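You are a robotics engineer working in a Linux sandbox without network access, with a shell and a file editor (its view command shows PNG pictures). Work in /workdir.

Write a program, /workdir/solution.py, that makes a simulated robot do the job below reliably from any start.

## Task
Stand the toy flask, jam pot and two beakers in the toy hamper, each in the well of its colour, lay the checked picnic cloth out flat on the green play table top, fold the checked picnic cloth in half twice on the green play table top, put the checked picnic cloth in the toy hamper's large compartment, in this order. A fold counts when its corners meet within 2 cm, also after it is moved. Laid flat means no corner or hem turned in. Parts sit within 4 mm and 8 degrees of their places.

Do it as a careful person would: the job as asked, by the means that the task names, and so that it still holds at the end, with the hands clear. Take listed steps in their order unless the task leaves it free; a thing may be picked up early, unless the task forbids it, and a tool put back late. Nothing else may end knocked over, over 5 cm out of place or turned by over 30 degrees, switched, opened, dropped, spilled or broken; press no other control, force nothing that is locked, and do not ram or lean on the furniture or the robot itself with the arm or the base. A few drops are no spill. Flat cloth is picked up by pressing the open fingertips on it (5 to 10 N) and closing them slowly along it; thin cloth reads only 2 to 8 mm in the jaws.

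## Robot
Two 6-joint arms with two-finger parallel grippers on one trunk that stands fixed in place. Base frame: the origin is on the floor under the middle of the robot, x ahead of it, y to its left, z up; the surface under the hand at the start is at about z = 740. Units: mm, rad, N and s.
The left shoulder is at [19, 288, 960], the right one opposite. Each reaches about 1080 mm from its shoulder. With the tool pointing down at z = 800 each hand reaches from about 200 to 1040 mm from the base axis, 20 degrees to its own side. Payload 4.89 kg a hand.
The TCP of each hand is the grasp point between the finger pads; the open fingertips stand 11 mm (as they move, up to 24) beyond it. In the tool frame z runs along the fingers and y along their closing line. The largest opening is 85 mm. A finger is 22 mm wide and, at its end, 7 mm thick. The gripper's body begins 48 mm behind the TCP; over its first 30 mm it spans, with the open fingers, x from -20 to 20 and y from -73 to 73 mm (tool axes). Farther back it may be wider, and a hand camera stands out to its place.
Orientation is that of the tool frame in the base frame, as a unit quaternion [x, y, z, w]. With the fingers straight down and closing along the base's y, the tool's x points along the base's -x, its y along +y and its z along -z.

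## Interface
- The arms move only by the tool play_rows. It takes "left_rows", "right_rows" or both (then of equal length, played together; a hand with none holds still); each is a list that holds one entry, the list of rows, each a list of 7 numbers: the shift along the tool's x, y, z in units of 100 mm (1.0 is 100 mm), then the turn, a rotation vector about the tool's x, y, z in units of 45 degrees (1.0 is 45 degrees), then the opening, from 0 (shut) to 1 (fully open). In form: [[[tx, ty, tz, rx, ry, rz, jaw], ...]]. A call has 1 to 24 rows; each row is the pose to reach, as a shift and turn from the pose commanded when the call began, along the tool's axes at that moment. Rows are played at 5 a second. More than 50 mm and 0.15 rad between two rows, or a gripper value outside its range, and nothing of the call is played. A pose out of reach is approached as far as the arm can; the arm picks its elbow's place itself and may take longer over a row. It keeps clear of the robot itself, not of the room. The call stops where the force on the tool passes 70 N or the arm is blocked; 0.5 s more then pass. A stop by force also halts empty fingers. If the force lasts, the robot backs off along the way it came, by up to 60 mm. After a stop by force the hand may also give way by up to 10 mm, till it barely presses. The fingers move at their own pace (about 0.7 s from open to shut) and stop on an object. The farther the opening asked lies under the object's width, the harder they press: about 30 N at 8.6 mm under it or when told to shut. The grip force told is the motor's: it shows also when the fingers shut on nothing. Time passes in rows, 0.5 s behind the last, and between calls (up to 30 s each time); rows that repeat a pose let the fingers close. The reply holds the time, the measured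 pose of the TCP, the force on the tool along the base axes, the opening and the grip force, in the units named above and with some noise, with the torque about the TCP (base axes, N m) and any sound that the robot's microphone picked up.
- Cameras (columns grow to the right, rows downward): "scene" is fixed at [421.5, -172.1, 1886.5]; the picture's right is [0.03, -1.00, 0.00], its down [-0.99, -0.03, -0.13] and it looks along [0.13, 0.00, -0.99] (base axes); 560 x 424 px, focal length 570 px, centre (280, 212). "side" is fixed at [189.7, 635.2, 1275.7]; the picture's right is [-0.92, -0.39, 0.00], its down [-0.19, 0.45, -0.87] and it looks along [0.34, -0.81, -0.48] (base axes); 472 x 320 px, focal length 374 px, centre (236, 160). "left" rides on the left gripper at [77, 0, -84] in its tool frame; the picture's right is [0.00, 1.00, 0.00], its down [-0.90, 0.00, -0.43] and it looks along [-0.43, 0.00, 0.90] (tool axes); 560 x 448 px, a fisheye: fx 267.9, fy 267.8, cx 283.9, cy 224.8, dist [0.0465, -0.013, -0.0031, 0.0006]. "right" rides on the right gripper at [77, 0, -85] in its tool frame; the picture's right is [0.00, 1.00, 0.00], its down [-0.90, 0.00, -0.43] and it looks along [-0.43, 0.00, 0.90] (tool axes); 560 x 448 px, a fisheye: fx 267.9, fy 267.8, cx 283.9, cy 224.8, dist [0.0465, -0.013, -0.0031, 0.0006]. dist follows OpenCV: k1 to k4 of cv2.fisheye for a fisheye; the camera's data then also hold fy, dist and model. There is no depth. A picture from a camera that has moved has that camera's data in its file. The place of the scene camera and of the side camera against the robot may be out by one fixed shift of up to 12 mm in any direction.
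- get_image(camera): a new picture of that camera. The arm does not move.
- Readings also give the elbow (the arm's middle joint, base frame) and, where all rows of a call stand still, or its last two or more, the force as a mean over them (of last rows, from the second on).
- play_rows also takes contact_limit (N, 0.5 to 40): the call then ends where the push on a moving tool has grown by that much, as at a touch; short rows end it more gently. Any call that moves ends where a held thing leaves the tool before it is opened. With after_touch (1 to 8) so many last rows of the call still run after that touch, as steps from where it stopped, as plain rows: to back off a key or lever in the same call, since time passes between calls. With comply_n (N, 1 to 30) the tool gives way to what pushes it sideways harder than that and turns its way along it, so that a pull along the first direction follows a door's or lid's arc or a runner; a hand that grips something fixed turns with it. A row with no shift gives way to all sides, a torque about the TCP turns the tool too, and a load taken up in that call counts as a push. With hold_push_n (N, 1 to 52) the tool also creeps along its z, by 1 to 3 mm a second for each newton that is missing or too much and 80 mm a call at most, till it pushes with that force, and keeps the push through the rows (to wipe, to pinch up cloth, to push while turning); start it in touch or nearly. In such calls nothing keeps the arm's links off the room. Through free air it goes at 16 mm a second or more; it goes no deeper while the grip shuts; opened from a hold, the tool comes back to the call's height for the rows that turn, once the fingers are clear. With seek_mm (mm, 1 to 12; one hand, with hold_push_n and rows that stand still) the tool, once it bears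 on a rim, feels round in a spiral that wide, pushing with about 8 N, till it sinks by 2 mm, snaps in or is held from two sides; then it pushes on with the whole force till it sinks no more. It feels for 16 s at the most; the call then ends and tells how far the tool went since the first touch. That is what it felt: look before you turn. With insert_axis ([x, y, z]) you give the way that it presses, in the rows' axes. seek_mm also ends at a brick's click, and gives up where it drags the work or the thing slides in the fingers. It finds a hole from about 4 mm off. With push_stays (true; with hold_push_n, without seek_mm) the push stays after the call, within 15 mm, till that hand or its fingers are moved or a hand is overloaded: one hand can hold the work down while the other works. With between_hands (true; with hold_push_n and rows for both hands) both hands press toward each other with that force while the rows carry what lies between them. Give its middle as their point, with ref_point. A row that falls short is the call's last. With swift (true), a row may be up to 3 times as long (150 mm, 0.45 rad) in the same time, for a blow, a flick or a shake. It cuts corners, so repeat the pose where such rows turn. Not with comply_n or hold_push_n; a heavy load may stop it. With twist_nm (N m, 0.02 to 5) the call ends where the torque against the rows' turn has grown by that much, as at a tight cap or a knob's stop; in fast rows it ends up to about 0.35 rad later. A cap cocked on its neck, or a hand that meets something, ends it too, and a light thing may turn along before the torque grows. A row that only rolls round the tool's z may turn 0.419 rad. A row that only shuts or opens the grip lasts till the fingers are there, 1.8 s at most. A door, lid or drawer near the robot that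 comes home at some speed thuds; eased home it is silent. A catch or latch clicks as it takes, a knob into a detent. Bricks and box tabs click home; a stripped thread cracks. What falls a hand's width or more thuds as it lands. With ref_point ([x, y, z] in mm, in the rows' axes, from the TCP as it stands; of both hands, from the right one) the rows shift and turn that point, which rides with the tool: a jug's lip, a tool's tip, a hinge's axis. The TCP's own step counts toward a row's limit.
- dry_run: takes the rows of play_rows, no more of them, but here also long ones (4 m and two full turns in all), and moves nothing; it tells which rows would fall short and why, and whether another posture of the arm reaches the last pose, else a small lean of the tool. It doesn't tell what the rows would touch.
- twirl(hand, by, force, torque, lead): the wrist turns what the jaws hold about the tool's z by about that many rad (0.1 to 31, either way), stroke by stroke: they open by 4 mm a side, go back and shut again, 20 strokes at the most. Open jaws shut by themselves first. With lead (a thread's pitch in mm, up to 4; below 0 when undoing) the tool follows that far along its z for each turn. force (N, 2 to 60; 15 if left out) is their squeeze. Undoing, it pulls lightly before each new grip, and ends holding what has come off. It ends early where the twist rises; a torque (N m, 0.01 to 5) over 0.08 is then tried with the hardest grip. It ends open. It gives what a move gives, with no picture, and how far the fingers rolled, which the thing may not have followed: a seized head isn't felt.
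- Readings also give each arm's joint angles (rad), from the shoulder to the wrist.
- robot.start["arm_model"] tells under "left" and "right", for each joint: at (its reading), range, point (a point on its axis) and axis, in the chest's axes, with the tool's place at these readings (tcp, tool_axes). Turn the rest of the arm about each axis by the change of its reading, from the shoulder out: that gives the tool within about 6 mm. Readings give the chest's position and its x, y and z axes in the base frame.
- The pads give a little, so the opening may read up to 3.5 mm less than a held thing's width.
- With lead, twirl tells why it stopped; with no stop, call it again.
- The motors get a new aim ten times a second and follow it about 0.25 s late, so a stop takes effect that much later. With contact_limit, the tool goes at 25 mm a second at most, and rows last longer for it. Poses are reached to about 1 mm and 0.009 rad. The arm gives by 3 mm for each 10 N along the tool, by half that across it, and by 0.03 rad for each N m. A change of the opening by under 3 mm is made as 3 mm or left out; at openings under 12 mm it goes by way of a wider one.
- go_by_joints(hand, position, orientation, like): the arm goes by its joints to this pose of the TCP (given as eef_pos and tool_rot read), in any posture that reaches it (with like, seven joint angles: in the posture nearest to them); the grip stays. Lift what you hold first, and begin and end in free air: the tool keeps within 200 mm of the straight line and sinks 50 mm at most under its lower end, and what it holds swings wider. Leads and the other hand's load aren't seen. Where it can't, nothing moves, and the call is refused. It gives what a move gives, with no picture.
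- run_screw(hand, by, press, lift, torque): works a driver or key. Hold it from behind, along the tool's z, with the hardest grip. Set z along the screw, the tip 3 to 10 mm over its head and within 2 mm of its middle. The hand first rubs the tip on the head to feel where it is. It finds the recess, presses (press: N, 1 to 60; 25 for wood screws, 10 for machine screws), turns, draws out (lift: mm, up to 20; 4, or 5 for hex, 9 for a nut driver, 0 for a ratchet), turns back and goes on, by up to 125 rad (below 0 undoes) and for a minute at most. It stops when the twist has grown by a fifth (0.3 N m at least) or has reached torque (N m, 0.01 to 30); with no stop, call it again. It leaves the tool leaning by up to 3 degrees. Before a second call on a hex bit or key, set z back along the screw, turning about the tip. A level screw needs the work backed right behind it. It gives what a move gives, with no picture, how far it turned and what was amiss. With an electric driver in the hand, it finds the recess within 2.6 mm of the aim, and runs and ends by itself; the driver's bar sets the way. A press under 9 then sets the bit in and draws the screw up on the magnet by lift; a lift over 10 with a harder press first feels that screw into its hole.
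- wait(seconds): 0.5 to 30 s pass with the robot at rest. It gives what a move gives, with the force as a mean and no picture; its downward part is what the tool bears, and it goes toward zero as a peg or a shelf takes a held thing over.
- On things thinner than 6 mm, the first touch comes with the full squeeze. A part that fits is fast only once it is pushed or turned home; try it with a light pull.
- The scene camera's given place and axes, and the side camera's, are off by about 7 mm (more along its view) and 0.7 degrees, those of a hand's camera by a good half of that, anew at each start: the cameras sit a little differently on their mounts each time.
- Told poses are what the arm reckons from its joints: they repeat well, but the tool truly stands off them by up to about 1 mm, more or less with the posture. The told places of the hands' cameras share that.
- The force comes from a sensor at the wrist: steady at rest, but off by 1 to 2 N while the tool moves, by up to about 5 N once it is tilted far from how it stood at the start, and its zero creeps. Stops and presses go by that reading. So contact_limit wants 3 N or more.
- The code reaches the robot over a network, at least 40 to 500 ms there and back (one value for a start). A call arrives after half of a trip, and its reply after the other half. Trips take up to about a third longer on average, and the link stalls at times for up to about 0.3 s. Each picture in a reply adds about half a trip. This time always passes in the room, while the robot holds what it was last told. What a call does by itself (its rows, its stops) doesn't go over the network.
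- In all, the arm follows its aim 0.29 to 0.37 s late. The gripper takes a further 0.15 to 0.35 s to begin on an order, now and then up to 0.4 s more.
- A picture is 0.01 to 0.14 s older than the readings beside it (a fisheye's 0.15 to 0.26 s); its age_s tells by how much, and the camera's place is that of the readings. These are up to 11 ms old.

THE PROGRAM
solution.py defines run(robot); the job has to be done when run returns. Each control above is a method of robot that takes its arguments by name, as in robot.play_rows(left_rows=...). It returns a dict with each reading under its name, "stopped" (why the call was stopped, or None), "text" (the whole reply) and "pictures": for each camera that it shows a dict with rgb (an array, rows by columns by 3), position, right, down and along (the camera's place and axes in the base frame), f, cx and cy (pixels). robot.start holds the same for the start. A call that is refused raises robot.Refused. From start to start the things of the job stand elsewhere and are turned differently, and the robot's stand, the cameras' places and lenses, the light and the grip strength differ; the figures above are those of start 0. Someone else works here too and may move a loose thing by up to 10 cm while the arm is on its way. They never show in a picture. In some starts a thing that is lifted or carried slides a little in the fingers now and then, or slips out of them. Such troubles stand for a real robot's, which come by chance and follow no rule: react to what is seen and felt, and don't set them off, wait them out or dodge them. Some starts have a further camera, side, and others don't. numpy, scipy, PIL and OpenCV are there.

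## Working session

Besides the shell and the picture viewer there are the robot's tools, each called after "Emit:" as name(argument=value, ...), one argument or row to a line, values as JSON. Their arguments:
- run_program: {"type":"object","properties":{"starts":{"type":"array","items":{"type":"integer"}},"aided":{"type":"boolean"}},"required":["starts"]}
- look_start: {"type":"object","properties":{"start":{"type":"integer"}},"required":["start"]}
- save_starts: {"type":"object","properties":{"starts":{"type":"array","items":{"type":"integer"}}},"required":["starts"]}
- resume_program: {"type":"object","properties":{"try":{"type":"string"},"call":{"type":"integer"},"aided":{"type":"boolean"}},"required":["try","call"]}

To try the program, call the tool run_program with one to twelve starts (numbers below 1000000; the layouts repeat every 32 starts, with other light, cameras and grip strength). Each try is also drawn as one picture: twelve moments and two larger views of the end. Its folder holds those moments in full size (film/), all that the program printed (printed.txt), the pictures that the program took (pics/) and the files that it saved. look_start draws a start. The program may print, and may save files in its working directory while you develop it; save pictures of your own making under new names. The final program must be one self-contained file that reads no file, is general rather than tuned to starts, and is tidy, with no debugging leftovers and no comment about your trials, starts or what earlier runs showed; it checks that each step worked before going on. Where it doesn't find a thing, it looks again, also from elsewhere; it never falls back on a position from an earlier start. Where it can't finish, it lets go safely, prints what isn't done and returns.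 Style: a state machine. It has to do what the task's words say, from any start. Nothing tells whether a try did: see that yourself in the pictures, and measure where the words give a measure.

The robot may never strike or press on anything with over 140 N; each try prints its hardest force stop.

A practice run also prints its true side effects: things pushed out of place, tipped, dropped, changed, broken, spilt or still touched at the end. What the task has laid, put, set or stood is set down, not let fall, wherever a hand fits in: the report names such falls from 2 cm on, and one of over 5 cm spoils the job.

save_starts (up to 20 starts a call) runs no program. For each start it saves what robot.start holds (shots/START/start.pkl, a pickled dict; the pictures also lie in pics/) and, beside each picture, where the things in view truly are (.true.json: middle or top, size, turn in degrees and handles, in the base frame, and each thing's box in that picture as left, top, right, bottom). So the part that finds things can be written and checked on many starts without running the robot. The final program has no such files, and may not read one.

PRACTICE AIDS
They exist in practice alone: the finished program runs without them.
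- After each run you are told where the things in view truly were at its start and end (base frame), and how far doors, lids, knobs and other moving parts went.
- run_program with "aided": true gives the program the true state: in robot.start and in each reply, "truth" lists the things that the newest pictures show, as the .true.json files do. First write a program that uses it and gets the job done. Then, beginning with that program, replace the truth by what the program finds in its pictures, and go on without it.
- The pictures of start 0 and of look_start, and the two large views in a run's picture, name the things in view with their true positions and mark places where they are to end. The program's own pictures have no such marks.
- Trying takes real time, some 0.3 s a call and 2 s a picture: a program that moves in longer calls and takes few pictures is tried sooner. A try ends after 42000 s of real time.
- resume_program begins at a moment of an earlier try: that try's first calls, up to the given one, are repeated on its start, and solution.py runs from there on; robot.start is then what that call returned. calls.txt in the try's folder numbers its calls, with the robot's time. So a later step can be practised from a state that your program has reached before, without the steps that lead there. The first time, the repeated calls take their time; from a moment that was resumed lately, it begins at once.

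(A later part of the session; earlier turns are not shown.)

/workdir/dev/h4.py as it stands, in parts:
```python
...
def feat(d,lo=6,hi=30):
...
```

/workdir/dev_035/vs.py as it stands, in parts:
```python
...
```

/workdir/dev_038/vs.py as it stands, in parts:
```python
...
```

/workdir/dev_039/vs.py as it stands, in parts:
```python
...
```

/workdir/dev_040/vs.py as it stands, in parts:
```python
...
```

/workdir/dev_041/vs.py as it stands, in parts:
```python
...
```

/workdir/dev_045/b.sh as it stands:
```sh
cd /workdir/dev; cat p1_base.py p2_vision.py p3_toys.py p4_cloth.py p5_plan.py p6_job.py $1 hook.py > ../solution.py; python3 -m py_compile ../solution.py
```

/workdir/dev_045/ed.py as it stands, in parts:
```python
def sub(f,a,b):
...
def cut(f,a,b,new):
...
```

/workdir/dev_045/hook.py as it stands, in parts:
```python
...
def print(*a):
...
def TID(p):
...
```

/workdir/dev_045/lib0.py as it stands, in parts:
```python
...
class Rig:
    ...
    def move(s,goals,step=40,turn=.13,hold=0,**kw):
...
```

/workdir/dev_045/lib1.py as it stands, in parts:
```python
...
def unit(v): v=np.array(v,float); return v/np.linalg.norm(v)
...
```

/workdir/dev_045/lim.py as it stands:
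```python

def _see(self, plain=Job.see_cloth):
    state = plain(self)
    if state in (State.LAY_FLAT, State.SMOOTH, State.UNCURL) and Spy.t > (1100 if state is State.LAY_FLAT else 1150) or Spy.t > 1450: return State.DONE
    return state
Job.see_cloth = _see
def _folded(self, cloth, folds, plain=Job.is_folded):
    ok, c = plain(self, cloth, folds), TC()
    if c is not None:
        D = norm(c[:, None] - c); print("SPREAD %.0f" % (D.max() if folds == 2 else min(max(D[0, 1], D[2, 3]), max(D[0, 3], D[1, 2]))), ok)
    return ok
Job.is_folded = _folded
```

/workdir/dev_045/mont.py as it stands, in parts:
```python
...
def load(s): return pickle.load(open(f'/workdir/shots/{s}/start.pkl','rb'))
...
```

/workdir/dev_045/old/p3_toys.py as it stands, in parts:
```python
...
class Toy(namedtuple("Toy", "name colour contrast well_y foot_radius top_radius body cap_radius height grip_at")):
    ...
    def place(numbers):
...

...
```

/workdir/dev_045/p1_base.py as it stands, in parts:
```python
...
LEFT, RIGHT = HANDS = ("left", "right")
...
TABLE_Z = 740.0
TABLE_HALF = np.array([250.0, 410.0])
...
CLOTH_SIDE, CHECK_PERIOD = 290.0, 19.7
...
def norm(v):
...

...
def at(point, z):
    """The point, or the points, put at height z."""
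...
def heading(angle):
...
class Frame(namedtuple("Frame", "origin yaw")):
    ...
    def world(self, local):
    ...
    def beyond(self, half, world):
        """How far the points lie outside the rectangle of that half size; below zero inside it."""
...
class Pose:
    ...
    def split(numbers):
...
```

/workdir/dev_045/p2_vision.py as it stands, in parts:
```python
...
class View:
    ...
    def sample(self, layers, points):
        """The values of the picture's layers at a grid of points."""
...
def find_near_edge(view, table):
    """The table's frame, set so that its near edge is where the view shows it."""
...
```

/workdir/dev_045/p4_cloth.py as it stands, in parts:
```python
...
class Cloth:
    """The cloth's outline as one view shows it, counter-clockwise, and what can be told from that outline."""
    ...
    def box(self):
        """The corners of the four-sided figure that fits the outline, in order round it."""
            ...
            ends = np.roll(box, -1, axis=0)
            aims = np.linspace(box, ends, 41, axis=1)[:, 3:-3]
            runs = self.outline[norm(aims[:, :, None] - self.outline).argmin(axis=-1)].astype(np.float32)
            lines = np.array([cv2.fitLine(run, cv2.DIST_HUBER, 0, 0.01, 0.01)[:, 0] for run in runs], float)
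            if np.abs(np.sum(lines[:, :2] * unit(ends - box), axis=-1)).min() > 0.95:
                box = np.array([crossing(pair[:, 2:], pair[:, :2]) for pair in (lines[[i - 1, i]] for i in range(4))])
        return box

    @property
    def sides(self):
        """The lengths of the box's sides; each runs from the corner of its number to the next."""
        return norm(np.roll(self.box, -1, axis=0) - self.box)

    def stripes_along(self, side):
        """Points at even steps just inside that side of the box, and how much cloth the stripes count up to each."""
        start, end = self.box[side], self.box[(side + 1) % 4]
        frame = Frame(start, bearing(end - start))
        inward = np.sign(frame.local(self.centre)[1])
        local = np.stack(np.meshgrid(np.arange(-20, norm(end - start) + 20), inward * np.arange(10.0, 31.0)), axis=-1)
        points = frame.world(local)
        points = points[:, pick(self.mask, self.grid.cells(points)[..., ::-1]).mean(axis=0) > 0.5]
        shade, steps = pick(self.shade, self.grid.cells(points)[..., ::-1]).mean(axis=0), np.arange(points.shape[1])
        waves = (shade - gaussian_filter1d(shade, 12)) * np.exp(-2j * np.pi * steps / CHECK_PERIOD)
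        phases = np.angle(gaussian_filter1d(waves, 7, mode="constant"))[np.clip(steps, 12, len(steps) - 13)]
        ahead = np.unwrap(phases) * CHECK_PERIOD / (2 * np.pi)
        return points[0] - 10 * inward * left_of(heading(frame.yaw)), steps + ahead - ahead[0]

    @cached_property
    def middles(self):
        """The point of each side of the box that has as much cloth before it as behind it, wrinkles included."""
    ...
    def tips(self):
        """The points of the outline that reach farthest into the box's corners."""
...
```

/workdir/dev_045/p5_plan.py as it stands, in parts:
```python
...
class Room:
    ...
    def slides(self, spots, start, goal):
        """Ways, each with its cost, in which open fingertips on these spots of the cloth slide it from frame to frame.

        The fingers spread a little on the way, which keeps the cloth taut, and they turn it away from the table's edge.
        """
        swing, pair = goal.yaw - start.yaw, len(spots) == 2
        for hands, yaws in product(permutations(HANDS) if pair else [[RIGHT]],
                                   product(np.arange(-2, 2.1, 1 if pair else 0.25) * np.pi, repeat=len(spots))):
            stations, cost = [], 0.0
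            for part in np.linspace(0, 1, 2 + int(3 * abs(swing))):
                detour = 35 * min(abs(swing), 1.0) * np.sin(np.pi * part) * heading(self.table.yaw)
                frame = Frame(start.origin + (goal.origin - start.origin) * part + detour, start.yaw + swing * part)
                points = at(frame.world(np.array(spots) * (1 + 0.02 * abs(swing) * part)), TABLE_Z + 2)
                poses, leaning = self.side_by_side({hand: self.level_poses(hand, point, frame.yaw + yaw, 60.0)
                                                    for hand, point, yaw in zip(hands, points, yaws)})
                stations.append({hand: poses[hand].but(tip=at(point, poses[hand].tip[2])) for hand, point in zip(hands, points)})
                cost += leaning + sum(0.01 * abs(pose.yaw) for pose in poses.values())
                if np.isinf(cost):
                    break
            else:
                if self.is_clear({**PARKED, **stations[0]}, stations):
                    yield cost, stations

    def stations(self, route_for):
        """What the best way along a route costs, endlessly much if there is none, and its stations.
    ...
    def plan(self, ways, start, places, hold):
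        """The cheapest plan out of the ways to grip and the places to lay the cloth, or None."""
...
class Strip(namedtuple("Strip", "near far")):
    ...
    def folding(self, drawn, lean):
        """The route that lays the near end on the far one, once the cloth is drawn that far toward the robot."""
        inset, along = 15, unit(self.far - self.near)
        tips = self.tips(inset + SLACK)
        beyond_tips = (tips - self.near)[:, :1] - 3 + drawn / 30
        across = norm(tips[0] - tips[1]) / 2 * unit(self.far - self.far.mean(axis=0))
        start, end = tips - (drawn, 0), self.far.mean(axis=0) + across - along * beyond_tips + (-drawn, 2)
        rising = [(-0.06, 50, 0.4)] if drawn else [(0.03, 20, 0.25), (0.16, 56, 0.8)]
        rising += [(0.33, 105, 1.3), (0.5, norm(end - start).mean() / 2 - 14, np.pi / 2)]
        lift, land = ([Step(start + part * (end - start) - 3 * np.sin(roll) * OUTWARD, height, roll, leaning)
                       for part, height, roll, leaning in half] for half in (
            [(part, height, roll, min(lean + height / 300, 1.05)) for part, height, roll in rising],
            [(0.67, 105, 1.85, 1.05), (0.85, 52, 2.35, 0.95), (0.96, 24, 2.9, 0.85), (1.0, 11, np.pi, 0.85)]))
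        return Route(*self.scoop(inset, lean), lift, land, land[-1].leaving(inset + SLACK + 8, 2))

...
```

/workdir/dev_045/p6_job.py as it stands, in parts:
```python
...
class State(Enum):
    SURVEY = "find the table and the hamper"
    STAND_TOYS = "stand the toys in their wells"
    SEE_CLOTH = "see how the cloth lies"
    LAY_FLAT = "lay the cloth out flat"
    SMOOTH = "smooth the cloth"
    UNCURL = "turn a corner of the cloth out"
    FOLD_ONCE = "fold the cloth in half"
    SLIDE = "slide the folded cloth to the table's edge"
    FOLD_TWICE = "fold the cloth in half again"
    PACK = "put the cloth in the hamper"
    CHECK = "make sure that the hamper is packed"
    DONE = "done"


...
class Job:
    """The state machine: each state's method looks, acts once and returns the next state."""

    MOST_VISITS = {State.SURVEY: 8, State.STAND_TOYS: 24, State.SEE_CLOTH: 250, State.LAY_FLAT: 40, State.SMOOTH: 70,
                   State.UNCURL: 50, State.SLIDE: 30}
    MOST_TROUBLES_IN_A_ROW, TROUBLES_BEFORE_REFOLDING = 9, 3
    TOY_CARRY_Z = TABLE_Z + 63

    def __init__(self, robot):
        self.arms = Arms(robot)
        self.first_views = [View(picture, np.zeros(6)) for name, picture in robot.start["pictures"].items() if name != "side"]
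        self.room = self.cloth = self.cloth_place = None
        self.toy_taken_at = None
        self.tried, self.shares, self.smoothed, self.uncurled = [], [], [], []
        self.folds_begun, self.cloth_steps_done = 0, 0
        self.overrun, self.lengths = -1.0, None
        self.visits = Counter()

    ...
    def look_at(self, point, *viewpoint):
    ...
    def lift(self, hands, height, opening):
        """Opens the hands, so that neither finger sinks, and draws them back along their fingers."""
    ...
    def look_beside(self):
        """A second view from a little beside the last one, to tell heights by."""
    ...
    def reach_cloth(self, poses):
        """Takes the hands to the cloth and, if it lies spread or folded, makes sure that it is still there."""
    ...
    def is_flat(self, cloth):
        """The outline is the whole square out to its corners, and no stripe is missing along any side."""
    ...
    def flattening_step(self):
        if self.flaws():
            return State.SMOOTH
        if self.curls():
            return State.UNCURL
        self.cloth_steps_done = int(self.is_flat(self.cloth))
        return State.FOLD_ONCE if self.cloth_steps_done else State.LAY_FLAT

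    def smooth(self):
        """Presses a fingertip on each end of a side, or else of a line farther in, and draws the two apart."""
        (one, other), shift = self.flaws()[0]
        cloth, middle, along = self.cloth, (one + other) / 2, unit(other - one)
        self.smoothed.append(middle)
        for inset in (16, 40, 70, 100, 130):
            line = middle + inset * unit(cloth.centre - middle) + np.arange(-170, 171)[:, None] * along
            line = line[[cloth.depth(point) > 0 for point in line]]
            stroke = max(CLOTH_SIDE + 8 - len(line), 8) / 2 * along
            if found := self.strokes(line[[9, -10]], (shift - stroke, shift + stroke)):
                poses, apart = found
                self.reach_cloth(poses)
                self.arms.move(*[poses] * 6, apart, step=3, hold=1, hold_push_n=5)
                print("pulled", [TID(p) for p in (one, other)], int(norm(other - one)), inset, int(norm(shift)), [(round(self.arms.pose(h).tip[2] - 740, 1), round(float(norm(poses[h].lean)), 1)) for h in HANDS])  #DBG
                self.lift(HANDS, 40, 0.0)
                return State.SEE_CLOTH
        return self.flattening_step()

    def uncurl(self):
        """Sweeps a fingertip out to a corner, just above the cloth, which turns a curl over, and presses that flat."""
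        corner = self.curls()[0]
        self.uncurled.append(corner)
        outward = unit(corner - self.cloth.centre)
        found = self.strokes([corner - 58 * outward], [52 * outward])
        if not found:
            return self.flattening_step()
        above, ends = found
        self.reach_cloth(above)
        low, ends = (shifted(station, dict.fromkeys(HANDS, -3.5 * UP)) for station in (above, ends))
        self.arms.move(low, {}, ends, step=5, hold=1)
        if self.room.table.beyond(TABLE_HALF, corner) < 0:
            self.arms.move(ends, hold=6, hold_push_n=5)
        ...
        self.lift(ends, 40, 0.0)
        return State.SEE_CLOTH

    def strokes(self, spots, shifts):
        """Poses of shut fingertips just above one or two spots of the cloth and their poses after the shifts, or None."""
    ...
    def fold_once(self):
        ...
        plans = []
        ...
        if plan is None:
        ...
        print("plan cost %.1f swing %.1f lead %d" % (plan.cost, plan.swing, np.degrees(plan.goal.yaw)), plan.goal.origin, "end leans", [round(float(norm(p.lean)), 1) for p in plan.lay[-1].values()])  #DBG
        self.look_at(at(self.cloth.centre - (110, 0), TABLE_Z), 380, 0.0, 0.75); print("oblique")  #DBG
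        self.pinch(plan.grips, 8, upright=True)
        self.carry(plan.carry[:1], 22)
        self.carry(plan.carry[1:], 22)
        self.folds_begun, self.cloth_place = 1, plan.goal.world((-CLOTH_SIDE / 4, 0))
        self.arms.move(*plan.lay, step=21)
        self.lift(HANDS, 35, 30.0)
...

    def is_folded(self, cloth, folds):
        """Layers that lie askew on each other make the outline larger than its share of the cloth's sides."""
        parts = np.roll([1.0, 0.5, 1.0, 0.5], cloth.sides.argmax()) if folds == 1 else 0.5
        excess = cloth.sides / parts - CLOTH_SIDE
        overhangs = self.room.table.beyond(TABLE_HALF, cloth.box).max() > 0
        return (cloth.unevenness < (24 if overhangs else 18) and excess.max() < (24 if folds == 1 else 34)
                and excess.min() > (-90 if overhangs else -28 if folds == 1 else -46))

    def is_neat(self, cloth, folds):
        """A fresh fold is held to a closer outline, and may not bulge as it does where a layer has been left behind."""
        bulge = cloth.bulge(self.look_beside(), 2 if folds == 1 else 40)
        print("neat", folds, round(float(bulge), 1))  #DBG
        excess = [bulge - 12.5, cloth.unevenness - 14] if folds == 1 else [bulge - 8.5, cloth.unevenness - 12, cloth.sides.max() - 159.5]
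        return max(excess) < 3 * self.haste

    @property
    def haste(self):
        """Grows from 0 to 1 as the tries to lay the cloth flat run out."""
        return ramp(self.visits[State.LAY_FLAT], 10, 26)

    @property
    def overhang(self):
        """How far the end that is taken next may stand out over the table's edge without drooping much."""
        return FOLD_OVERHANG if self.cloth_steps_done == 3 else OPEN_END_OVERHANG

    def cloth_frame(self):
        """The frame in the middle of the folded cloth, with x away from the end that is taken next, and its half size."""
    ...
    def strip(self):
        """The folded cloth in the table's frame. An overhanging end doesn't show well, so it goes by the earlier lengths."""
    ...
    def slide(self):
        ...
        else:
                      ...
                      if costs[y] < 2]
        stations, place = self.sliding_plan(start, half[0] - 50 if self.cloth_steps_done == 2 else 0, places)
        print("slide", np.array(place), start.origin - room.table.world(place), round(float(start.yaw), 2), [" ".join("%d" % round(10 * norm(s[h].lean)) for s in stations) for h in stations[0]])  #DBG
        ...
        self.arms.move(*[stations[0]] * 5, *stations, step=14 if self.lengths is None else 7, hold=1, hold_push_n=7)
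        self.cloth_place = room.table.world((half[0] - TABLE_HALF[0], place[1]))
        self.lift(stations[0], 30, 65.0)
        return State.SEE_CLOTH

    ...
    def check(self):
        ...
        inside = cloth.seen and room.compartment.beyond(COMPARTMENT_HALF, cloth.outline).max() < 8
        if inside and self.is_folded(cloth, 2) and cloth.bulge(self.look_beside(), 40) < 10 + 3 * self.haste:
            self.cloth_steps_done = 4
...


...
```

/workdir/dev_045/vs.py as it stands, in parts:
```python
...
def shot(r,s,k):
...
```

```bash
cd /workdir/dev; cat > h10.py <<'E'
import sys; sys.argv=sys.argv[:1]
from vs import *
E=pickle.load(open('/tmp/h6.pkl','rb')); R=[]
for a,b in zip(E,E[1:]):
    if a['st']==0 and b['st']==1:
        r,s,k=a['tag'].split(':'); v,h,table,sh=shot(r,s,int(k)); c=Cloth(v,find_near_edge(v,table),h)
        C=b['C']; pre=a['C']; o=np.argsort(pre[:,0]); top,bot=o[:2],o[2:]; top=top[np.argsort(-pre[top,1])]; bot=bot[np.argsort(-pre[bot,1])]
        if norm(C[top]-C[bot]).max()>45: continue
        line=unit((C[top[0]]+C[bot[0]]-C[top[1]]-C[bot[1]])[:2]); skew=((C[top]-C[bot])[:,:2]@line).mean()
        order=[top[0],top[1],bot[1],bot[0]]; f=lambda Q:(norm(Q[0]-Q[2])-norm(Q[1]-Q[3]))/2**.5
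        near=lambda P:P[[norm(P-pre[i,:2]).argmin() for i in order]]
        T=near(c.tips); R.append((skew,f(pre[order,:2]),f(near(c.box)),f(T),norm(T[0]-T[1]),norm(pre[top[0],:2]-pre[top[1],:2]),norm(C[top]-C[bot]).max()))
R=np.array(R); print(np.corrcoef(R.T)[0,:4].round(2),R.mean(0).round(1),R.std(0).round(1)); print(np.corrcoef(R[:,0],R[:,2]+R[:,3])[0,1])
for j in (2,3): print(np.polyfit(R[:,j],R[:,0],1))
print('; '.join('S%d sk%d t%d b%d p%d hem %d/%d'%tuple(x[[6,0,1,2,3,4,5]]) for x in R[np.argsort(-R[:,6])][:22]))
print(np.percentile(R[:,4],(10,25,50,75)))
E
python3 h10.py
```

```text
[1.   0.87 0.73 0.86] [ -1.3  -2.   -1.2  -1.8 288.1 288.4  11.3] [6.  8.9 7.9 8.4 4.2 4.9 5.4]
0.8188483627133563
[ 0.55742425 -0.62339708]
[ 0.62132531 -0.18103829]
S29 sk10 t14 b16 p15 hem 285/275; S28 sk5 t-8 b-4 p-9 hem 291/295; S25 sk-10 t0 b-1 p-1 hem 284/289; S20 sk10 t21 b12 p11 hem 276/274; S19 sk-2 t-13 b0 p-6 hem 286/280; S19 sk-13 t-17 b-7 p-11 hem 284/284; S17 sk2 t2 b-7 p-2 hem 293/289; S17 sk-10 t-17 b-11 p-13 hem 281/282; S17 sk11 t14 b9 p14 hem 280/280; S17 sk-9 t-9 b-7 p-8 hem 286/286; S16 sk-10 t-18 b-9 p-16 hem 290/290; S15 sk-10 t-15 b-6 p-11 hem 292/289; S15 sk8 t16 b6 p13 hem 288/287; S15 sk-11 t-7 b-5 p-6 hem 282/284; S15 sk-11 t-20 b-21 p-20 hem 292/292; S14 sk0 t-2 b3 p2 hem 294/290; S14 sk7 t9 b9 p7 hem 286/288; S13 sk6 t12 b8 p10 hem 292/292; S13 sk3 t9 b8 p7 hem 294/294; S13 sk-11 t-16 b-16 p-16 hem 288/290; S13 sk-6 t-7 b-14 p-9 hem 291/288; S12 sk-6 t-4 b-8 p-9 hem 289/288
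[282.54373586 285.40858421 288.55865886 291.45313261]
```

```bash
cd /workdir/dev; cat > h11.py <<'E'
from h4 import *
E=pickle.load(open('/tmp/h6.pkl','rb'))
print([(e['tag'],round(feat(k,6,26),2),e['nxt'][:6]) for e in E if e['st']==1 for k in e['K'] if not k['C'] and feat(k,6,26)>.3])
E
python3 h11.py; cat p1_base.py | sed -n 1,135p; cat ed.py L.sh
```

```text
[('040:68:52', np.float32(0.69), 'SLIDE'), ('040:68:55', np.float32(0.76), 'SLIDE'), ('040:68:57', np.float32(0.81), 'FOLD_T'), ('040:76:114', np.float32(0.33), 'SLIDE'), ('040:76:117', np.float32(0.31), 'FOLD_T'), ('041:48:62', np.float32(0.31), 'LAY_FL'), ('041:67:44', np.float32(0.67), 'LAY_FL'), ('043:130:66', np.float32(0.36), 'LAY_FL'), ('043:140:48', np.float32(0.34), 'SLIDE'), ('043:97:117', np.float32(0.53), 'SLIDE'), ('043:97:120', np.float32(0.35), 'SLIDE'), ('044:160:66', np.float32(0.32), 'SLIDE'), ('044:160:69', np.float32(0.48), 'SLIDE'), ('044:160:71', np.float32(0.54), 'FOLD_T'), ('045:234:52', np.float32(0.4), 'LAY_FL')]
"""Packs the toy hamper: four toys into their wells, then the picnic cloth, laid flat and folded twice.

The cloth is always handled in one way: a ridge is pinched up, lifted till the cloth hangs, and drawn down a
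slope so that the cloth settles behind it. Held at two neighbouring corners it comes down flat; held on its
middle line it comes down folded in half.

Lengths are in mm and angles in rad. Hands are aimed by their tip, the point between the ends of the shut fingers.
"""
from collections import Counter, namedtuple
from contextlib import suppress
from enum import Enum
from functools import cached_property, partial
from itertools import combinations, islice, permutations, product

import cv2
import numpy as np
from scipy.ndimage import gaussian_filter1d
from scipy.optimize import least_squares
from scipy.spatial.transform import Rotation

LEFT, RIGHT = HANDS = ("left", "right")
SIDE = {LEFT: 1.0, RIGHT: -1.0}
UP = np.array([0.0, 0.0, 1.0])
LEVEL_AXES = np.eye(3)[:2]

# The robot
TIP = 24.0
FULL_OPENING = 85.0
FINGER_HALF_WIDTH = 11.0
ARM_GIVE = 0.33
ARM_BASE = {LEFT: np.array([60.0, 420.0, 960.0]), RIGHT: np.array([60.0, -420.0, 960.0])}
UPPER_ARM, FOREARM, WRIST_LINK, WRIST_OFFSET, WRIST_TO_TIP = 425.0, 392.0, 100.0, 134.0, 266.0
SHORTEST_STRETCH, LONGEST_STRETCH = 200.0, 810.0
WIDEST_ROLL = 2.9
CHEST_HALF = np.array([160.0, 520.0])
CAMERA_MOUNT = np.array([77.0, 0.0, -84.0 - TIP])

# The table, which stands in a corner of the room, with a deeper one to its left
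TABLE_Z = 740.0
TABLE_HALF = np.array([250.0, 410.0])
GAP_TO_BACK_WALL, GAP_TO_SIDE_WALL, GAP_TO_SILL, SILL_Z = 5.0, 25.0, -15.0, 855.0
NEIGHBOUR_CORNER = np.array([-355.0, 408.0])
TRAVEL_Z = TABLE_Z + 105

# The hamper, in its own frame
HAMPER_HALF = np.array([130.0, 100.0])
HAMPER_FLOOR_Z, WELL_RIM_Z, HAMPER_RIM_Z = TABLE_Z + 4, TABLE_Z + 18, TABLE_Z + 30
WELL_ROW_X, WELL_RADIUS = -97.0, 18.5
COMPARTMENT, COMPARTMENT_HALF = np.array([31.0, 0.0]), np.array([94.0, 96.0])
HAMPER_WALLS = [((x, 0), (2, 100)) for x in (-128, -65, 128)] + [((0, y), (130, 2)) for y in (-98, 98)]

# The cloth
CLOTH_SIDE, CHECK_PERIOD = 290.0, 19.7
FOLD_PINCH, CORNER_PINCH, CORNER_INSET = 34.0, 46.0, 35.0
OPEN_END_OVERHANG, FOLD_OVERHANG, GRIP_OFF_EDGE = 18.5, 27.0, 12.5


class Trouble(Exception):
    """A step did not go as planned; the state machine looks again and goes on from what it sees."""


# ---------------------------------------------------------------------------------------- geometry

def norm(v):
    return np.sqrt(np.sum(np.square(v), axis=-1))


def unit(v):
    v = np.asarray(v, float)
    return v / np.maximum(norm(v), 1e-9)[..., None]


def at(point, z):
    """The point, or the points, put at height z."""
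    x, y = np.moveaxis(np.asarray(point, float)[..., :2], -1, 0)
    return np.stack(np.broadcast_arrays(x, y, z), axis=-1)


def heading(angle):
    return np.stack([np.cos(angle), np.sin(angle)], axis=-1)


def bearing(v):
    return np.arctan2(v[..., 1], v[..., 0])


def left_of(v):
    return np.stack([-v[..., 1], v[..., 0]], axis=-1)


def wrap(angle):
    return (angle + np.pi) % (2 * np.pi) - np.pi


def ramp(value, low, high):
    return np.clip((value - low) / (high - low), 0.0, 1.0)


def turn(vector):
    """The matrix, or the matrices, of the rotation vector."""
    vector = np.array(vector, float)
    return Rotation.from_rotvec(vector.reshape(-1, 3)).as_matrix().reshape(vector.shape + (3,))


def spaced(polygon, spacing, measured=None):
    """Points at even steps round the polygon; the steps may be measured on another picture of it."""
    measured = polygon if measured is None else measured
    lengths = np.concatenate([[0.0], np.cumsum(norm(np.roll(measured, -1, axis=0) - measured))])
    steps = np.arange(0.0, lengths[-1], spacing)
    return np.column_stack([np.interp(steps, lengths, [*column, column[0]]) for column in np.transpose(polygon)])


def side_middles(polygon):
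    return (polygon + np.roll(polygon, -1, axis=0)) / 2


class Frame(namedtuple("Frame", "origin yaw")):
    """Level axes with x along the heading yaw and y to the left of it."""

    def world(self, local):
        local, ahead = np.asarray(local, float), heading(self.yaw)
        return self.origin + local[..., :1] * ahead + local[..., 1:2] * left_of(ahead)

    def local(self, world):
        offset, ahead = np.asarray(world, float)[..., :2] - self.origin, heading(self.yaw)
        return np.stack([offset @ ahead, offset @ left_of(ahead)], axis=-1)

    def beyond(self, half, world):
        """How far the points lie outside the rectangle of that half size; below zero inside it."""
        return np.max(np.abs(self.local(world)) - half, axis=-1)


def rotated(v, angle):
    return Frame(np.zeros(2), angle).world(v)

def sub(f,a,b):
    f='/workdir/dev/'+f; s=open(f).read(); assert s.count(a)==1,(f,a,s.count(a)); open(f,'w').write(s.replace(a,b))
def cut(f,a,b,new):
    f='/workdir/dev/'+f; s=open(f).read(); assert s.count(a)==1,(f,a,s.count(a)); i=s.index(a); j=s.index(b,i+1) if b else len(s); open(f,'w').write(s[:i]+new+s[j:])
python3 lz.py "$@" | sed 's/ o\[[^]]*\]//; s/ w[0-9./]*//; s/ under .*| up/ ..up/; s/\/1.0//g' | sed -E 's/ -?[0-9]+,-?[0-9]+,-?[0-9]+//g' | cut -c1-220
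```

```bash
cd /workdir/dev; cat > ed10.py <<'E'
from ed import *
sub('p4_cloth.py','''    @property
    def unevenness(self):''','''    @property
    def diagonals(self):
        """The lengths from the first two tips to the opposite ones."""
        return norm(self.tips[:2] - self.tips[2:])

    def disorder(self, index):
        """How badly, from 0 to 1, the checks at that corner of the box match the ones a period farther in."""
        axes, steps = unit(self.box[[index - 3, index - 1]] - self.box[index]), np.arange(6.0, 50.0)
        points = self.box[index] + np.stack(np.meshgrid(steps, steps), axis=-1) @ axes
        shade, = self.view.sample([self.view.red], at(points, self.z))
        return 1 - cv2.matchTemplate(shade[16:, 16:], shade[:20, :20], cv2.TM_CCOEFF_NORMED).max()

    @property
    def unevenness(self):''')
f='p6_job.py'
sub(f,'''    FOLD_ONCE = "fold''','''    SQUARE_UP = "draw the cloth square"
    FOLD_ONCE = "fold''')
sub(f,'State.UNCURL: 50, State.SLIDE: 30}','State.UNCURL: 50, State.SQUARE_UP: 40, State.SLIDE: 40}')
sub(f,'''        self.folds_begun, self.cloth_steps_done = 0, 0
        self.overrun''','''        self.times_squared, self.folds_begun, self.cloth_steps_done, self.crease_side = 0, 0, 0, 0.0
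        self.overrun''')
sub(f,'''        self.smoothed, self.uncurled = [], []
        self.open_out''','''        self.smoothed, self.uncurled, self.times_squared = [], [], 0
        self.open_out''')
sub(f,'''        self.cloth_steps_done = int(self.is_flat(self.cloth))
        return State.FOLD_ONCE if self.cloth_steps_done else State.LAY_FLAT
''','''        if not self.is_flat(self.cloth):
            return State.LAY_FLAT
        self.cloth_steps_done, skew = 1, np.ptp(self.cloth.diagonals)
        print("skew", np.diff(self.cloth.diagonals))  #DBG
        if skew > 8 + 1.5 * self.times_squared and self.times_squared < 3:
            return State.SQUARE_UP
        return State.FOLD_ONCE if skew < 20 + 15 * self.haste else State.LAY_FLAT
''')
cut(f,'''            if found := self.strokes(line[[9, -10]]''','''    def uncurl(self)''','''            if self.draw_apart(line[[9, -10]], (shift - stroke, shift + stroke)):
                print("pulled", [TID(p) for p in (one, other)], int(norm(other - one)), inset, int(norm(shift)))  #DBG
                return State.SEE_CLOTH
        return self.flattening_step()

    def square_up(self):
        """Draws the ends of the shorter diagonal apart, for a cloth that lies askew would fold askew."""
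        self.times_squared += 1
        one, other = self.cloth.tips[self.cloth.diagonals.argmin()::2]
        along = unit(other - one)
        stroke = (1 + np.ptp(self.cloth.diagonals) / 3) * along
        for inset in (24, 45, 70, 100):
            if self.draw_apart((one + inset * along, other - inset * along), (-stroke, stroke)):
                print("squared", [TID(p) for p in (one, other)], inset, norm(stroke).round(1))  #DBG
                return State.SEE_CLOTH
        return self.flattening_step()

    def draw_apart(self, spots, shifts):
        """Presses a fingertip on each of two spots and shifts them; tells whether they were within reach."""
        found = self.strokes(spots, shifts)
        if found:
            poses, apart = found
            self.reach_cloth(poses)
            self.arms.move(*[poses] * 6, apart, step=3, hold=1, hold_push_n=5)
            self.lift(HANDS, 40, 0.0)
        return bool(found)

''')
sub(f,'''        self.look_at(at(self.cloth.centre - (110, 0), TABLE_Z), 380, 0.0, 0.75); print("oblique")  #DBG
''','')
sub(f,'''        self.folds_begun, self.cloth_place = 1, plan.goal.world((-CLOTH_SIDE / 4, 0))
''','''        self.folds_begun, self.cloth_place, self.crease_side = 1, plan.goal.world((-CLOTH_SIDE / 4, 0)), plan.goal.yaw
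''')
cut(f,'''    def is_folded(self, cloth, folds):''','''    @property
    def haste''','''    def is_folded(self, cloth, folds):
        """Layers that lie askew on each other make the outline larger than its share of the cloth's sides.

        A corner of the upper half that has turned in leaves the outline whole, but it breaks the checks.
        """
        parts = np.roll([1.0, 0.5, 1.0, 0.5], cloth.sides.argmax()) if folds == 1 else 0.5
        excess = cloth.sides / parts - CLOTH_SIDE
        overhangs = self.room.table.beyond(TABLE_HALF, cloth.box).max() > 0
        open_corners = np.argsort(cloth.box @ heading(self.crease_side))[:2] if folds == 1 else []
        print("disorder", [round(float(cloth.disorder(i)), 2) for i in (open_corners if folds == 1 else range(4))])  #DBG
        return (cloth.unevenness < (24 if overhangs else 18) and excess.max() < (24 if folds == 1 else 34)
                and excess.min() > (-90 if overhangs else -28 if folds == 1 else -46)
                and all(cloth.disorder(index) < 0.34 + 0.2 * self.haste for index in open_corners))

    def is_neat(self, cloth, folds, leeway=0.0):
        """A fresh fold is held to a closer outline, and may not bulge as it does where a layer has been left behind."""
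        bulge = cloth.bulge(self.look_beside(), 2 if folds == 1 else 40)
        print("neat", folds, round(float(bulge), 1))  #DBG
        if folds == 1:
            excess = [bulge - 12.5, cloth.unevenness - 14]
        else:
            disorder = max(map(cloth.disorder, range(4)))
            excess = [bulge - 8.5 - leeway, cloth.unevenness - 8.6, cloth.sides.max() - 159, 12 * (disorder - 0.2) - leeway]
        return max(excess) < 3 * self.haste

''')
sub(f,'''        self.cloth_place = room.table.world((half[0] - TABLE_HALF[0], place[1]))
''','''        self.cloth_place = room.table.world((half[0] - TABLE_HALF[0], place[1]))
        self.crease_side += stations[-1][RIGHT].yaw - stations[0][RIGHT].yaw
''')
sub(f,'''self.is_folded(cloth, 2) and cloth.bulge(self.look_beside(), 40) < 10 + 3 * self.haste:''','''self.is_folded(cloth, 2) and self.is_neat(cloth, 2, leeway=1.5):''')
sub(f,"half[0] - 50 if self.cloth_steps_done == 2","half[0] - 45 if self.cloth_steps_done == 2")
f='p5_plan.py'
sub(f,'''        The fingers spread a little on the way, which keeps the cloth taut, and they turn it away from the table's edge.
        """
        swing, pair = goal.yaw - start.yaw, len(spots) == 2
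''','''        The fingers spread a little on the way, which keeps the cloth taut, and they turn it away from the table's edge.
        In a turn each hand presses nearer the corner that leads, lest that be overrun.
        """
        swing, pair = goal.yaw - start.yaw, len(spots) == 2
        spots = np.array([(x, np.clip(y + 26 * np.sign(x) * np.clip(swing, -1, 1), -35, 35)) for x, y in spots])
''')
sub(f,"frame.world(np.array(spots) * (1 + 0.02","frame.world(spots * (1 + 0.02")
sub(f,"beyond_tips = (tips - self.near)[:, :1] - 3 + drawn / 30","beyond_tips = (tips - self.near)[:, :1] - 1 + drawn / 30")
E
python3 ed10.py; sed -i 's/State.SMOOTH, State.UNCURL) and/State.SMOOTH, State.UNCURL, State.SQUARE_UP) and/' lim.py; sh b.sh lim.py; cat lz.py | head -50; cat sim.py | head -60
```

```text
# very compact cloth log: python3 lz.py run starts...
import sys,re
for s in sys.argv[2:]:
    print('\n---',s,end='')
    for l in open(f'/workdir/runs/{sys.argv[1]}_start{s}/log.txt'):
        m=re.match(r'\[(\d+) p(-?\d+) (\d+)s\] +(.*)',l)
        if not m: continue
        n,p,t,r=m.groups(); w=r.split()
        if not w: continue
        C=re.findall(r'(-?\d+),(-?\d+),(-?\d+)',r)
        if w[0]=='SEE':
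            k=re.search(r'open (\S+) top (\S+)',r); sd=re.search(r'\[(.*)\] unev (\S+)',r)
            o=(k[1][1:]+'^'+k[2]) if k else re.search(r'share (\S+)|$',r)[1] or '-'
            if sd and 'share' in r and float(re.search(r'share (\S+)',r)[1])>.84: o+=' %d u%.0f'%(min(map(float,sd[1].split())),float(sd[2]))+(' z%d'%max(int(c[2]) for c in C) if C else '')
            print(f' >p{p} {o}',end='')
        elif w[0]=='CHOSE':
            k=re.search(r'\[(.*)\] d (\d+) merit \S+ cost (\S+) swing \S+ lead (\S+) out \[(.*?)\]',r)
            print(f'\n{t}s LAY',''.join(x+'/'+y+' ' for x,y in re.findall(r"\('?(.)'?, \d+, ([\d.]+)\)",k[1])),f'c{k[3]} @{k[4]} o[{k[5]}]',end='')
        elif w[0]=='pinched': print(' w'+'/'.join(re.findall(r"\('.', ([\d.]+),",r)),end='')
        elif w[0]=='stretched': print(' str'+w[2]+('' if w[1]=='True' else '!'),end='')
        elif w[0]=='pulled': print(' P'+''.join(re.findall(r"[\d\-?]",r.split(']')[0]))+('E' if r.split(']')[1].split()[2]!='0' else '')+(':'+r.split(']')[1].split()[1] if r.split(']')[1].split()[1]!='16' else ''),end='')
        elif w[0]=='plan': print(f'\n{t}s FOLD1 c{w[2]} @{w[6]}',end='')
        elif w[0] in('under','shut','down','up'): print(('\n   ' if w[0]=='under' else ' |'),w[0],'p'+p,re.sub(r' open \S+ top ',' ^',r[len(w[0]):]).replace('[50.4, 50.4]','').strip(),end='')
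        elif w[0]=='SPREAD': print(' S'+w[1]+('' if w[2]=='True' else 'x'),end='')
        elif w[0]=='swept': print(' U'+w[1]+':'+w[2],end='')
        elif w[0]=='neat': print(' b'+w[2],end='')
        elif w[0]=='slide': print(' sl',end='')
        elif w[0]=='While': print(' !!',r.split(': ',1)[1][:70].strip(),end='')
        elif w[0] in('END','CRASH','Not'): print('\n'+t+'s',r.strip()[:150],end='')
print()
# crude offline world: perfect motion, flat rendering, canned cloth behaviour. python3 sim.py [-v] starts...
import os,json,sys,time
exec(open('/workdir/solution.py').read())
os.makedirs("/tmp/s%d"%os.getpid(),exist_ok=True); os.chdir("/tmp/s%d"%os.getpid())
COL=dict(blue=(40,90,200),purple=(130,80,190),yellow=(220,185,40),pink=(225,110,165))
Cloth.bulge=lambda *a: 0.
class Fake:
    class Refused(Exception): pass
    def __init__(s,n):
        s.start=pickle.load(open(f'/workdir/shots/{n}/start.pkl','rb')); s.st={k:v for k,v in s.start.items() if k!='pictures'}; s.st.update(text='',stopped=None)
        T=list({str(t.get('centre',t.get('top'))):t for c in('left','right','scene') for t in json.load(open(f'/workdir/shots/{n}/pics/000_{c}.true.json'))['things']}.values()); g=lambda nm:[t for t in T if t['name']==nm]
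        s.table=Frame(np.array(g('green play table top')[0]['top'][:2]),0.); s.h=Frame(s.table.origin-[75,-268],0.); s.rng=np.random.default_rng(n)
        s.toys=[Sighting(toy,np.array(t['centre']),UP) for toy,t in zip(TOYS,g('toy flask')+g('toy jam pot')+g('toy beaker'))]; s.held=None
        if LIE: k=n%4; s.toys[k]=Sighting(TOYS[k],at(s.toys[k].middle,756.5),at(heading(s.rng.uniform(0,6.3)),0))
        c=np.array(g('checked picnic cloth')[0]['centre'][:2]); s.cf=Frame(c,s.rng.uniform(0,6.3)); s.poly=np.array([(80,80),(20,80),(-50,50),(-75,0),(-60,-55),(0,-75),(55,-50),(80,20.)]); s.stage='heap'
        s.yaw={h:0. for h in HANDS}; s.hold={}; s.trail=[]; s.room=Room(s.table,s.h); s.worst=[99,99]; s.log=[]
        p=s.start['pictures']['right']; s.p=p; ax=np.column_stack([p[k] for k in('right','down','along')]); R0=s.R(RIGHT); s.M=R0.T@ax; s.m=R0.T@(np.array(p['position'])-s.st['right_eef_pos'])
        v=View(p,np.zeros(6)); v.axes=np.diag([1,1,-1.]); v.position=np.zeros(3); s.rays=v.on_level(np.moveaxis(np.mgrid[:448,:560][::-1],0,-1),-1)*[1,1,-1]
    def R(s,h): return Rotation.from_quat(s.st[h+'_tool_rot']).as_matrix()
    def tip(s,h): return np.array(s.st[h+'_eef_pos'])+24*s.R(h)[:,2]
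    def play_rows(s,**kw):
        H=[h for h in HANDS if h+'_rows' in kw]; rows={h:np.array(kw[h+'_rows'][0]) for h in H}; p0={h:(np.array(s.st[h+'_eef_pos']),s.R(h)) for h in H}; stop=None; N=len(rows[H[0]]); assert 1<=N<=24
        for h in H:
            r=np.vstack([np.zeros(7),rows[h]]); rs=Rotation.from_rotvec(r[:,3:6]*np.pi/4)
            if norm(np.diff(r[:,:3],axis=0)).max()>(1.5 if kw.get('swift') else .5) or (rs[:-1].inv()*rs[1:]).magnitude().max()>.15 or r[:,6].min()<0 or r[:,6].max()>1: raise s.Refused('step')
        s.st['time_s']+=.9+4*('hold_push_n' in kw)
        for i in range(N):
            for h in H:
                old=s.R(h); op=s.tip(h); R=p0[h][1]@turn(rows[h][i,3:6]*np.pi/4); s.st[h+'_eef_pos']=p0[h][0]+p0[h][1]@rows[h][i,:3]*100; s.st[h+'_tool_rot']=Rotation.from_matrix(R).as_quat()
                s.yaw[h]-=Rotation.from_matrix(old.T@R).as_rotvec()[2]; s.st[h+'_joint angles']=[-SIDE[h]*s.yaw[h],0]; w=rows[h][i,6]*85; tip=s.tip(h); dt=max(.2,norm(tip-op)/25*('contact_limit' in kw))
                if h==RIGHT:
                    if s.held is None and 20<w<31:
                        for k,t in enumerate(s.toys):
                            if norm(t.level(t.toy.grip_at)-tip)<18: s.held=(k,(t.middle-tip)@R,t.axis@R)
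                    if s.held:
                        k,m,a=s.held; t=s.toys[k]=s.toys[k]._replace(middle=tip+R@m,axis=R@a)
                        if w>36: s.held=None
                        else: w=2*t.toy.radius-.3
                        if 'contact_limit' in kw and t.level(0)[2]<floor_under(t.middle,s.h)+2: stop='as was asked'
                if w==0 and tip[2]<775 and h not in s.hold and s.st[h+'_width']>5: s.hold[h]=1; s.trail=[]
                if w==0 and 'hold_push_n' in kw and not s.hold and i and s.stage=='flat':
                    k=norm(s.cf.world(s.poly)-tip[:2]).argmin(); s.poly[k]+=.85*(s.cf.local(tip)-s.cf.local(op))
                if w>10 and h in s.hold and s.stage=="half" and len(s.hold)==2 and len(H)==1: s.drop(); s.hold={}
                if w>10 and h in s.hold:
                    if all(k in H for k in s.hold): s.drop(); s.hold={}
                    else: del s.hold[h]
                s.st[h+'_width']=3. if h in s.hold else w
            s.st['time_s']+=dt
            if 'hold_push_n' in kw and abs(w-60)<.1:
                fr=Frame(np.mean([s.tip(h)[:2] for h in H],0),bearing(s.tip(H[0])-s.tip(H[1])) if len(H)==2 else bearing(s.R(H[0])[:,1]))
                if s.fr: s.cf=Frame(fr.world(s.fr.local(s.cf.origin)),s.cf.yaw+fr.yaw-s.fr.yaw)
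                s.fr=fr
            else: s.fr=None
            if s.hold and s.stage=='half': s.cf=s.cf._replace(origin=np.minimum(s.cf.origin,(s.tip(RIGHT)[0]+161,9999)))
            if s.hold: s.trail.append(np.mean([s.tip(h) for h in s.hold],0))
            if len(s.hold)==2 and 'contact_limit' in kw and norm(s.tip(LEFT)-s.tip(RIGHT))>(290 if s.stage=='kite' else 266)-sum(33*abs(s.R(h)[:,1]@unit(s.tip(LEFT)-s.tip(RIGHT)))**2 for h in HANDS): stop='as was asked'
            A=Arms.__new__(Arms); A.readings=s.st; A.asked={h:s.st[h+'_width'] for h in HANDS}; P=A.poses(); s.yaw={h:float(P[h].yaw) for h in HANDS}
            if i%2 or i==N-1:
                w=[min(s.room.slack(h,P[h]) for h in H),gap_between(*(Posture(h,P[h]).balls for h in HANDS))]
                if min(w)<-3 and min(w)<min(s.worst): print('TIGHT',np.round(w),P[LEFT].numbers,P[RIGHT].numbers)
```

```bash
cd /workdir/dev; python3 - <<'E'
from ed import *
sub('lz.py',"        elif w[0]=='neat':","        elif w[0]=='skew': print(' k'+r.split('[')[1].split(']')[0].strip(),end='')\n        elif w[0]=='squared': print(' Q'+w[-2],end='')\n        elif w[0]=='disorder': print(' d%.0f'%(100*max(eval(r[8:]))),end='')\n        elif w[0]=='neat':")
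E
sed -n 60,120p sim.py | cut -c1-260; (python3 sim.py 0 14 > /tmp/a.txt 2>&1 &  python3 sim.py 15 24 > /tmp/b.txt 2>&1; wait); tail -n 4 /tmp/a.txt /tmp/b.txt | cut -c1-400
```

```text
                if min(w)<-3 and min(w)<min(s.worst): print('TIGHT',np.round(w),P[LEFT].numbers,P[RIGHT].numbers)
                s.worst=np.minimum(s.worst,w)
            if stop: break
        return dict(s.st,stopped=stop)
    def drop(s):
        m=s.trail[-1]; far=[p for p in s.trail if norm((p-m)[:2])>70]
        if not far: return
        lead=bearing(m-far[-1]); L=294
        if len(s.hold)==1: s.stage,o,P='kite',70,[(0,0),(-300,85),(-400,0),(-290,-95)]
        elif s.stage=='kite':
            a=.41; sg=s.rng.choice([1,-1]); s.stage,o='as',65; f=Frame(np.array([0,158.]),-a); P=f.world([(0,0),(-L,0),(-L,-L),(-L*np.tan(a),-L)]); f=Frame(np.array([0,158.]),a); P=np.array([(0,0),(-L,0),(-L,-L),(-L*np.tan(a),-L)])
            s.cf=Frame(Frame(m[:2]+o*heading(lead),lead).world((0,158*sg)),lead+a*sg); s.poly=P*[1,sg]; s.log.append(s.stage); return
        elif s.stage in('as','heap'): s.stage,o,P='flat',40,[(-20,L/2),(-L,L/2),(-L,-L/2),(-25,-L/2)]
        elif s.stage=='flat' and max(p[2] for p in s.trail)>950: o,P=22,[(0,L/2),(-L,L/2),(-L,-L/2),(0,-L/2)]
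        elif s.stage=='flat': s.stage,o,P='half',12,[(0,L/2),(-L/2,L/2),(-L/2,-L/2),(0,-L/2)]
        else: s.stage,o,P=dict(half='quarter').get(s.stage,'packed'),5,[(0,L/4),(-L/2,L/4),(-L/2,-L/4),(0,-L/4)]
        s.cf=Frame(m[:2]+o*heading(lead),lead+s.rng.normal()*.02); s.poly=np.array(P,float); s.log.append(s.stage)
    def get_image(s,camera):
        pass
        R=s.R(RIGHT); ax=R@s.M; pos=np.array(s.st['right_eef_pos'])+R@s.m; d=s.rays@ax.T; hit=lambda z:(pos+d*((z-pos[2])/np.minimum(d[...,2:],-1e-3)))[...,:2]
        im=np.full((448,560,3),150,np.uint8); g=hit(741); im[s.table.beyond(TABLE_HALF,g)<0]=(120,148,128)
        l=s.cf.local(g); mk=cv2.fillPoly(np.zeros((1000,1000),np.uint8),[np.round(s.poly+500).astype(np.int32)],1); c=pick(mk,np.clip(l+500,-5,1005))>.5
        cl=np.array([(200,200,200),(190,120,120),(170,45,45)])[((l//9.8)%2).sum(-1).astype(int)]
        if s.stage!='packed': im[c]=cl[c]
        im[(s.h.beyond(HAMPER_HALF,hit(770))<0)|(s.h.beyond(HAMPER_HALF,g)<0)]=(185,170,135)
        if s.stage=='packed': im[c]=cl[c]
        w=hit(758)
        for t in TOYS: im[np.abs(norm(w-s.h.world(t.well))-18.5)<1.3]=COL[t.colour]
        pic=dict(s.p,rgb=im,position=pos,right=ax[:,0],down=ax[:,1],along=ax[:,2]); v=View(pic,np.zeros(6))
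        for t in sorted(s.toys,key=lambda t:-norm(t.middle-pos)):
            lb=t.labels(v); im[lb==1]=COL[t.toy.colour]; im[lb==2]=205
        return dict(pictures={camera:pic},text='')
V='-v' in sys.argv; LIE='-l' in sys.argv
for n in [int(a) for a in sys.argv[1:] if a[0]!='-']:
    open('log.txt','w'); f=Fake(n); t0=time.time(); Spy.n=0; run(f); L=open('log.txt').read().split('\n')
    if V: builtins.print('\n'.join(l[:230] for l in L if '==' not in l))
    import re
    builtins.print(n,f.h.origin.astype(int),' '.join(f.log),'%ds'%f.st['time_s'],'cpu%d'%(time.time()-t0),np.round(f.worst),'costs',' '.join(m[1]+'@'+m[2] for l in L for m in [re.search(r'cost (\S+) swing \S+ lead (\S+)',l)] if m),[l[-110:] for l in L if 'Whil
==> /tmp/a.txt <==
0 [600  83] kite as flat half quarter packed 495s cpu51 [-1. 13.] costs 0.7@150 1.5@0 3.8@-90 0.3@0 []
14 [ 650 -167] kite as flat half quarter packed 519s cpu63 [-6. 15.] costs 1.2@119 4.1@0 9.0@-180 2.7@0 ['-3. 86.] [ 461.5 -347.2  743.7   -3.1    0.    -0.7   62. ] [ 475.5 -475.5  748.4   -0.2    0.2    1.1   47.8]', '-5. 87.] [ 461.5 -347.2  743.7   -3.1    0.    -0.7   62. ] [ 477.8 -475.5  748.4   -0.2    0.2    1.1   47.8]']

==> /tmp/b.txt <==
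15 [850  33] kite as flat kite as flat flat half quarter packed 739s cpu117 [ 0. 12.] costs 1.0@105 4.7@-90 6.6@14 0.9@119 4.8@90 5.8@-105 6.7@0 1.4@0 []
24 [ 500 -117] kite as flat half quarter packed 543s cpu46 [-5.  9.] costs 0.9@150 2.2@0 4.8@-90 0.7@0 ['-5. 53.] [ 318.  -328.8  740.8   -2.9    0.1   -0.6   62. ] [ 327.5 -455.4  748.4   -0.2    0.2    1.1   47.8]', '-5. 65.] [ 318.2 -282.9  740.8    0.2    0.1   -0.6   62. ] [ 327.9 -410.1  749.5   -0.2    0.2    1.1   50.7]']
```

```bash
cd /workdir; cp -r dev dev_046
```

```text
(no output)
```

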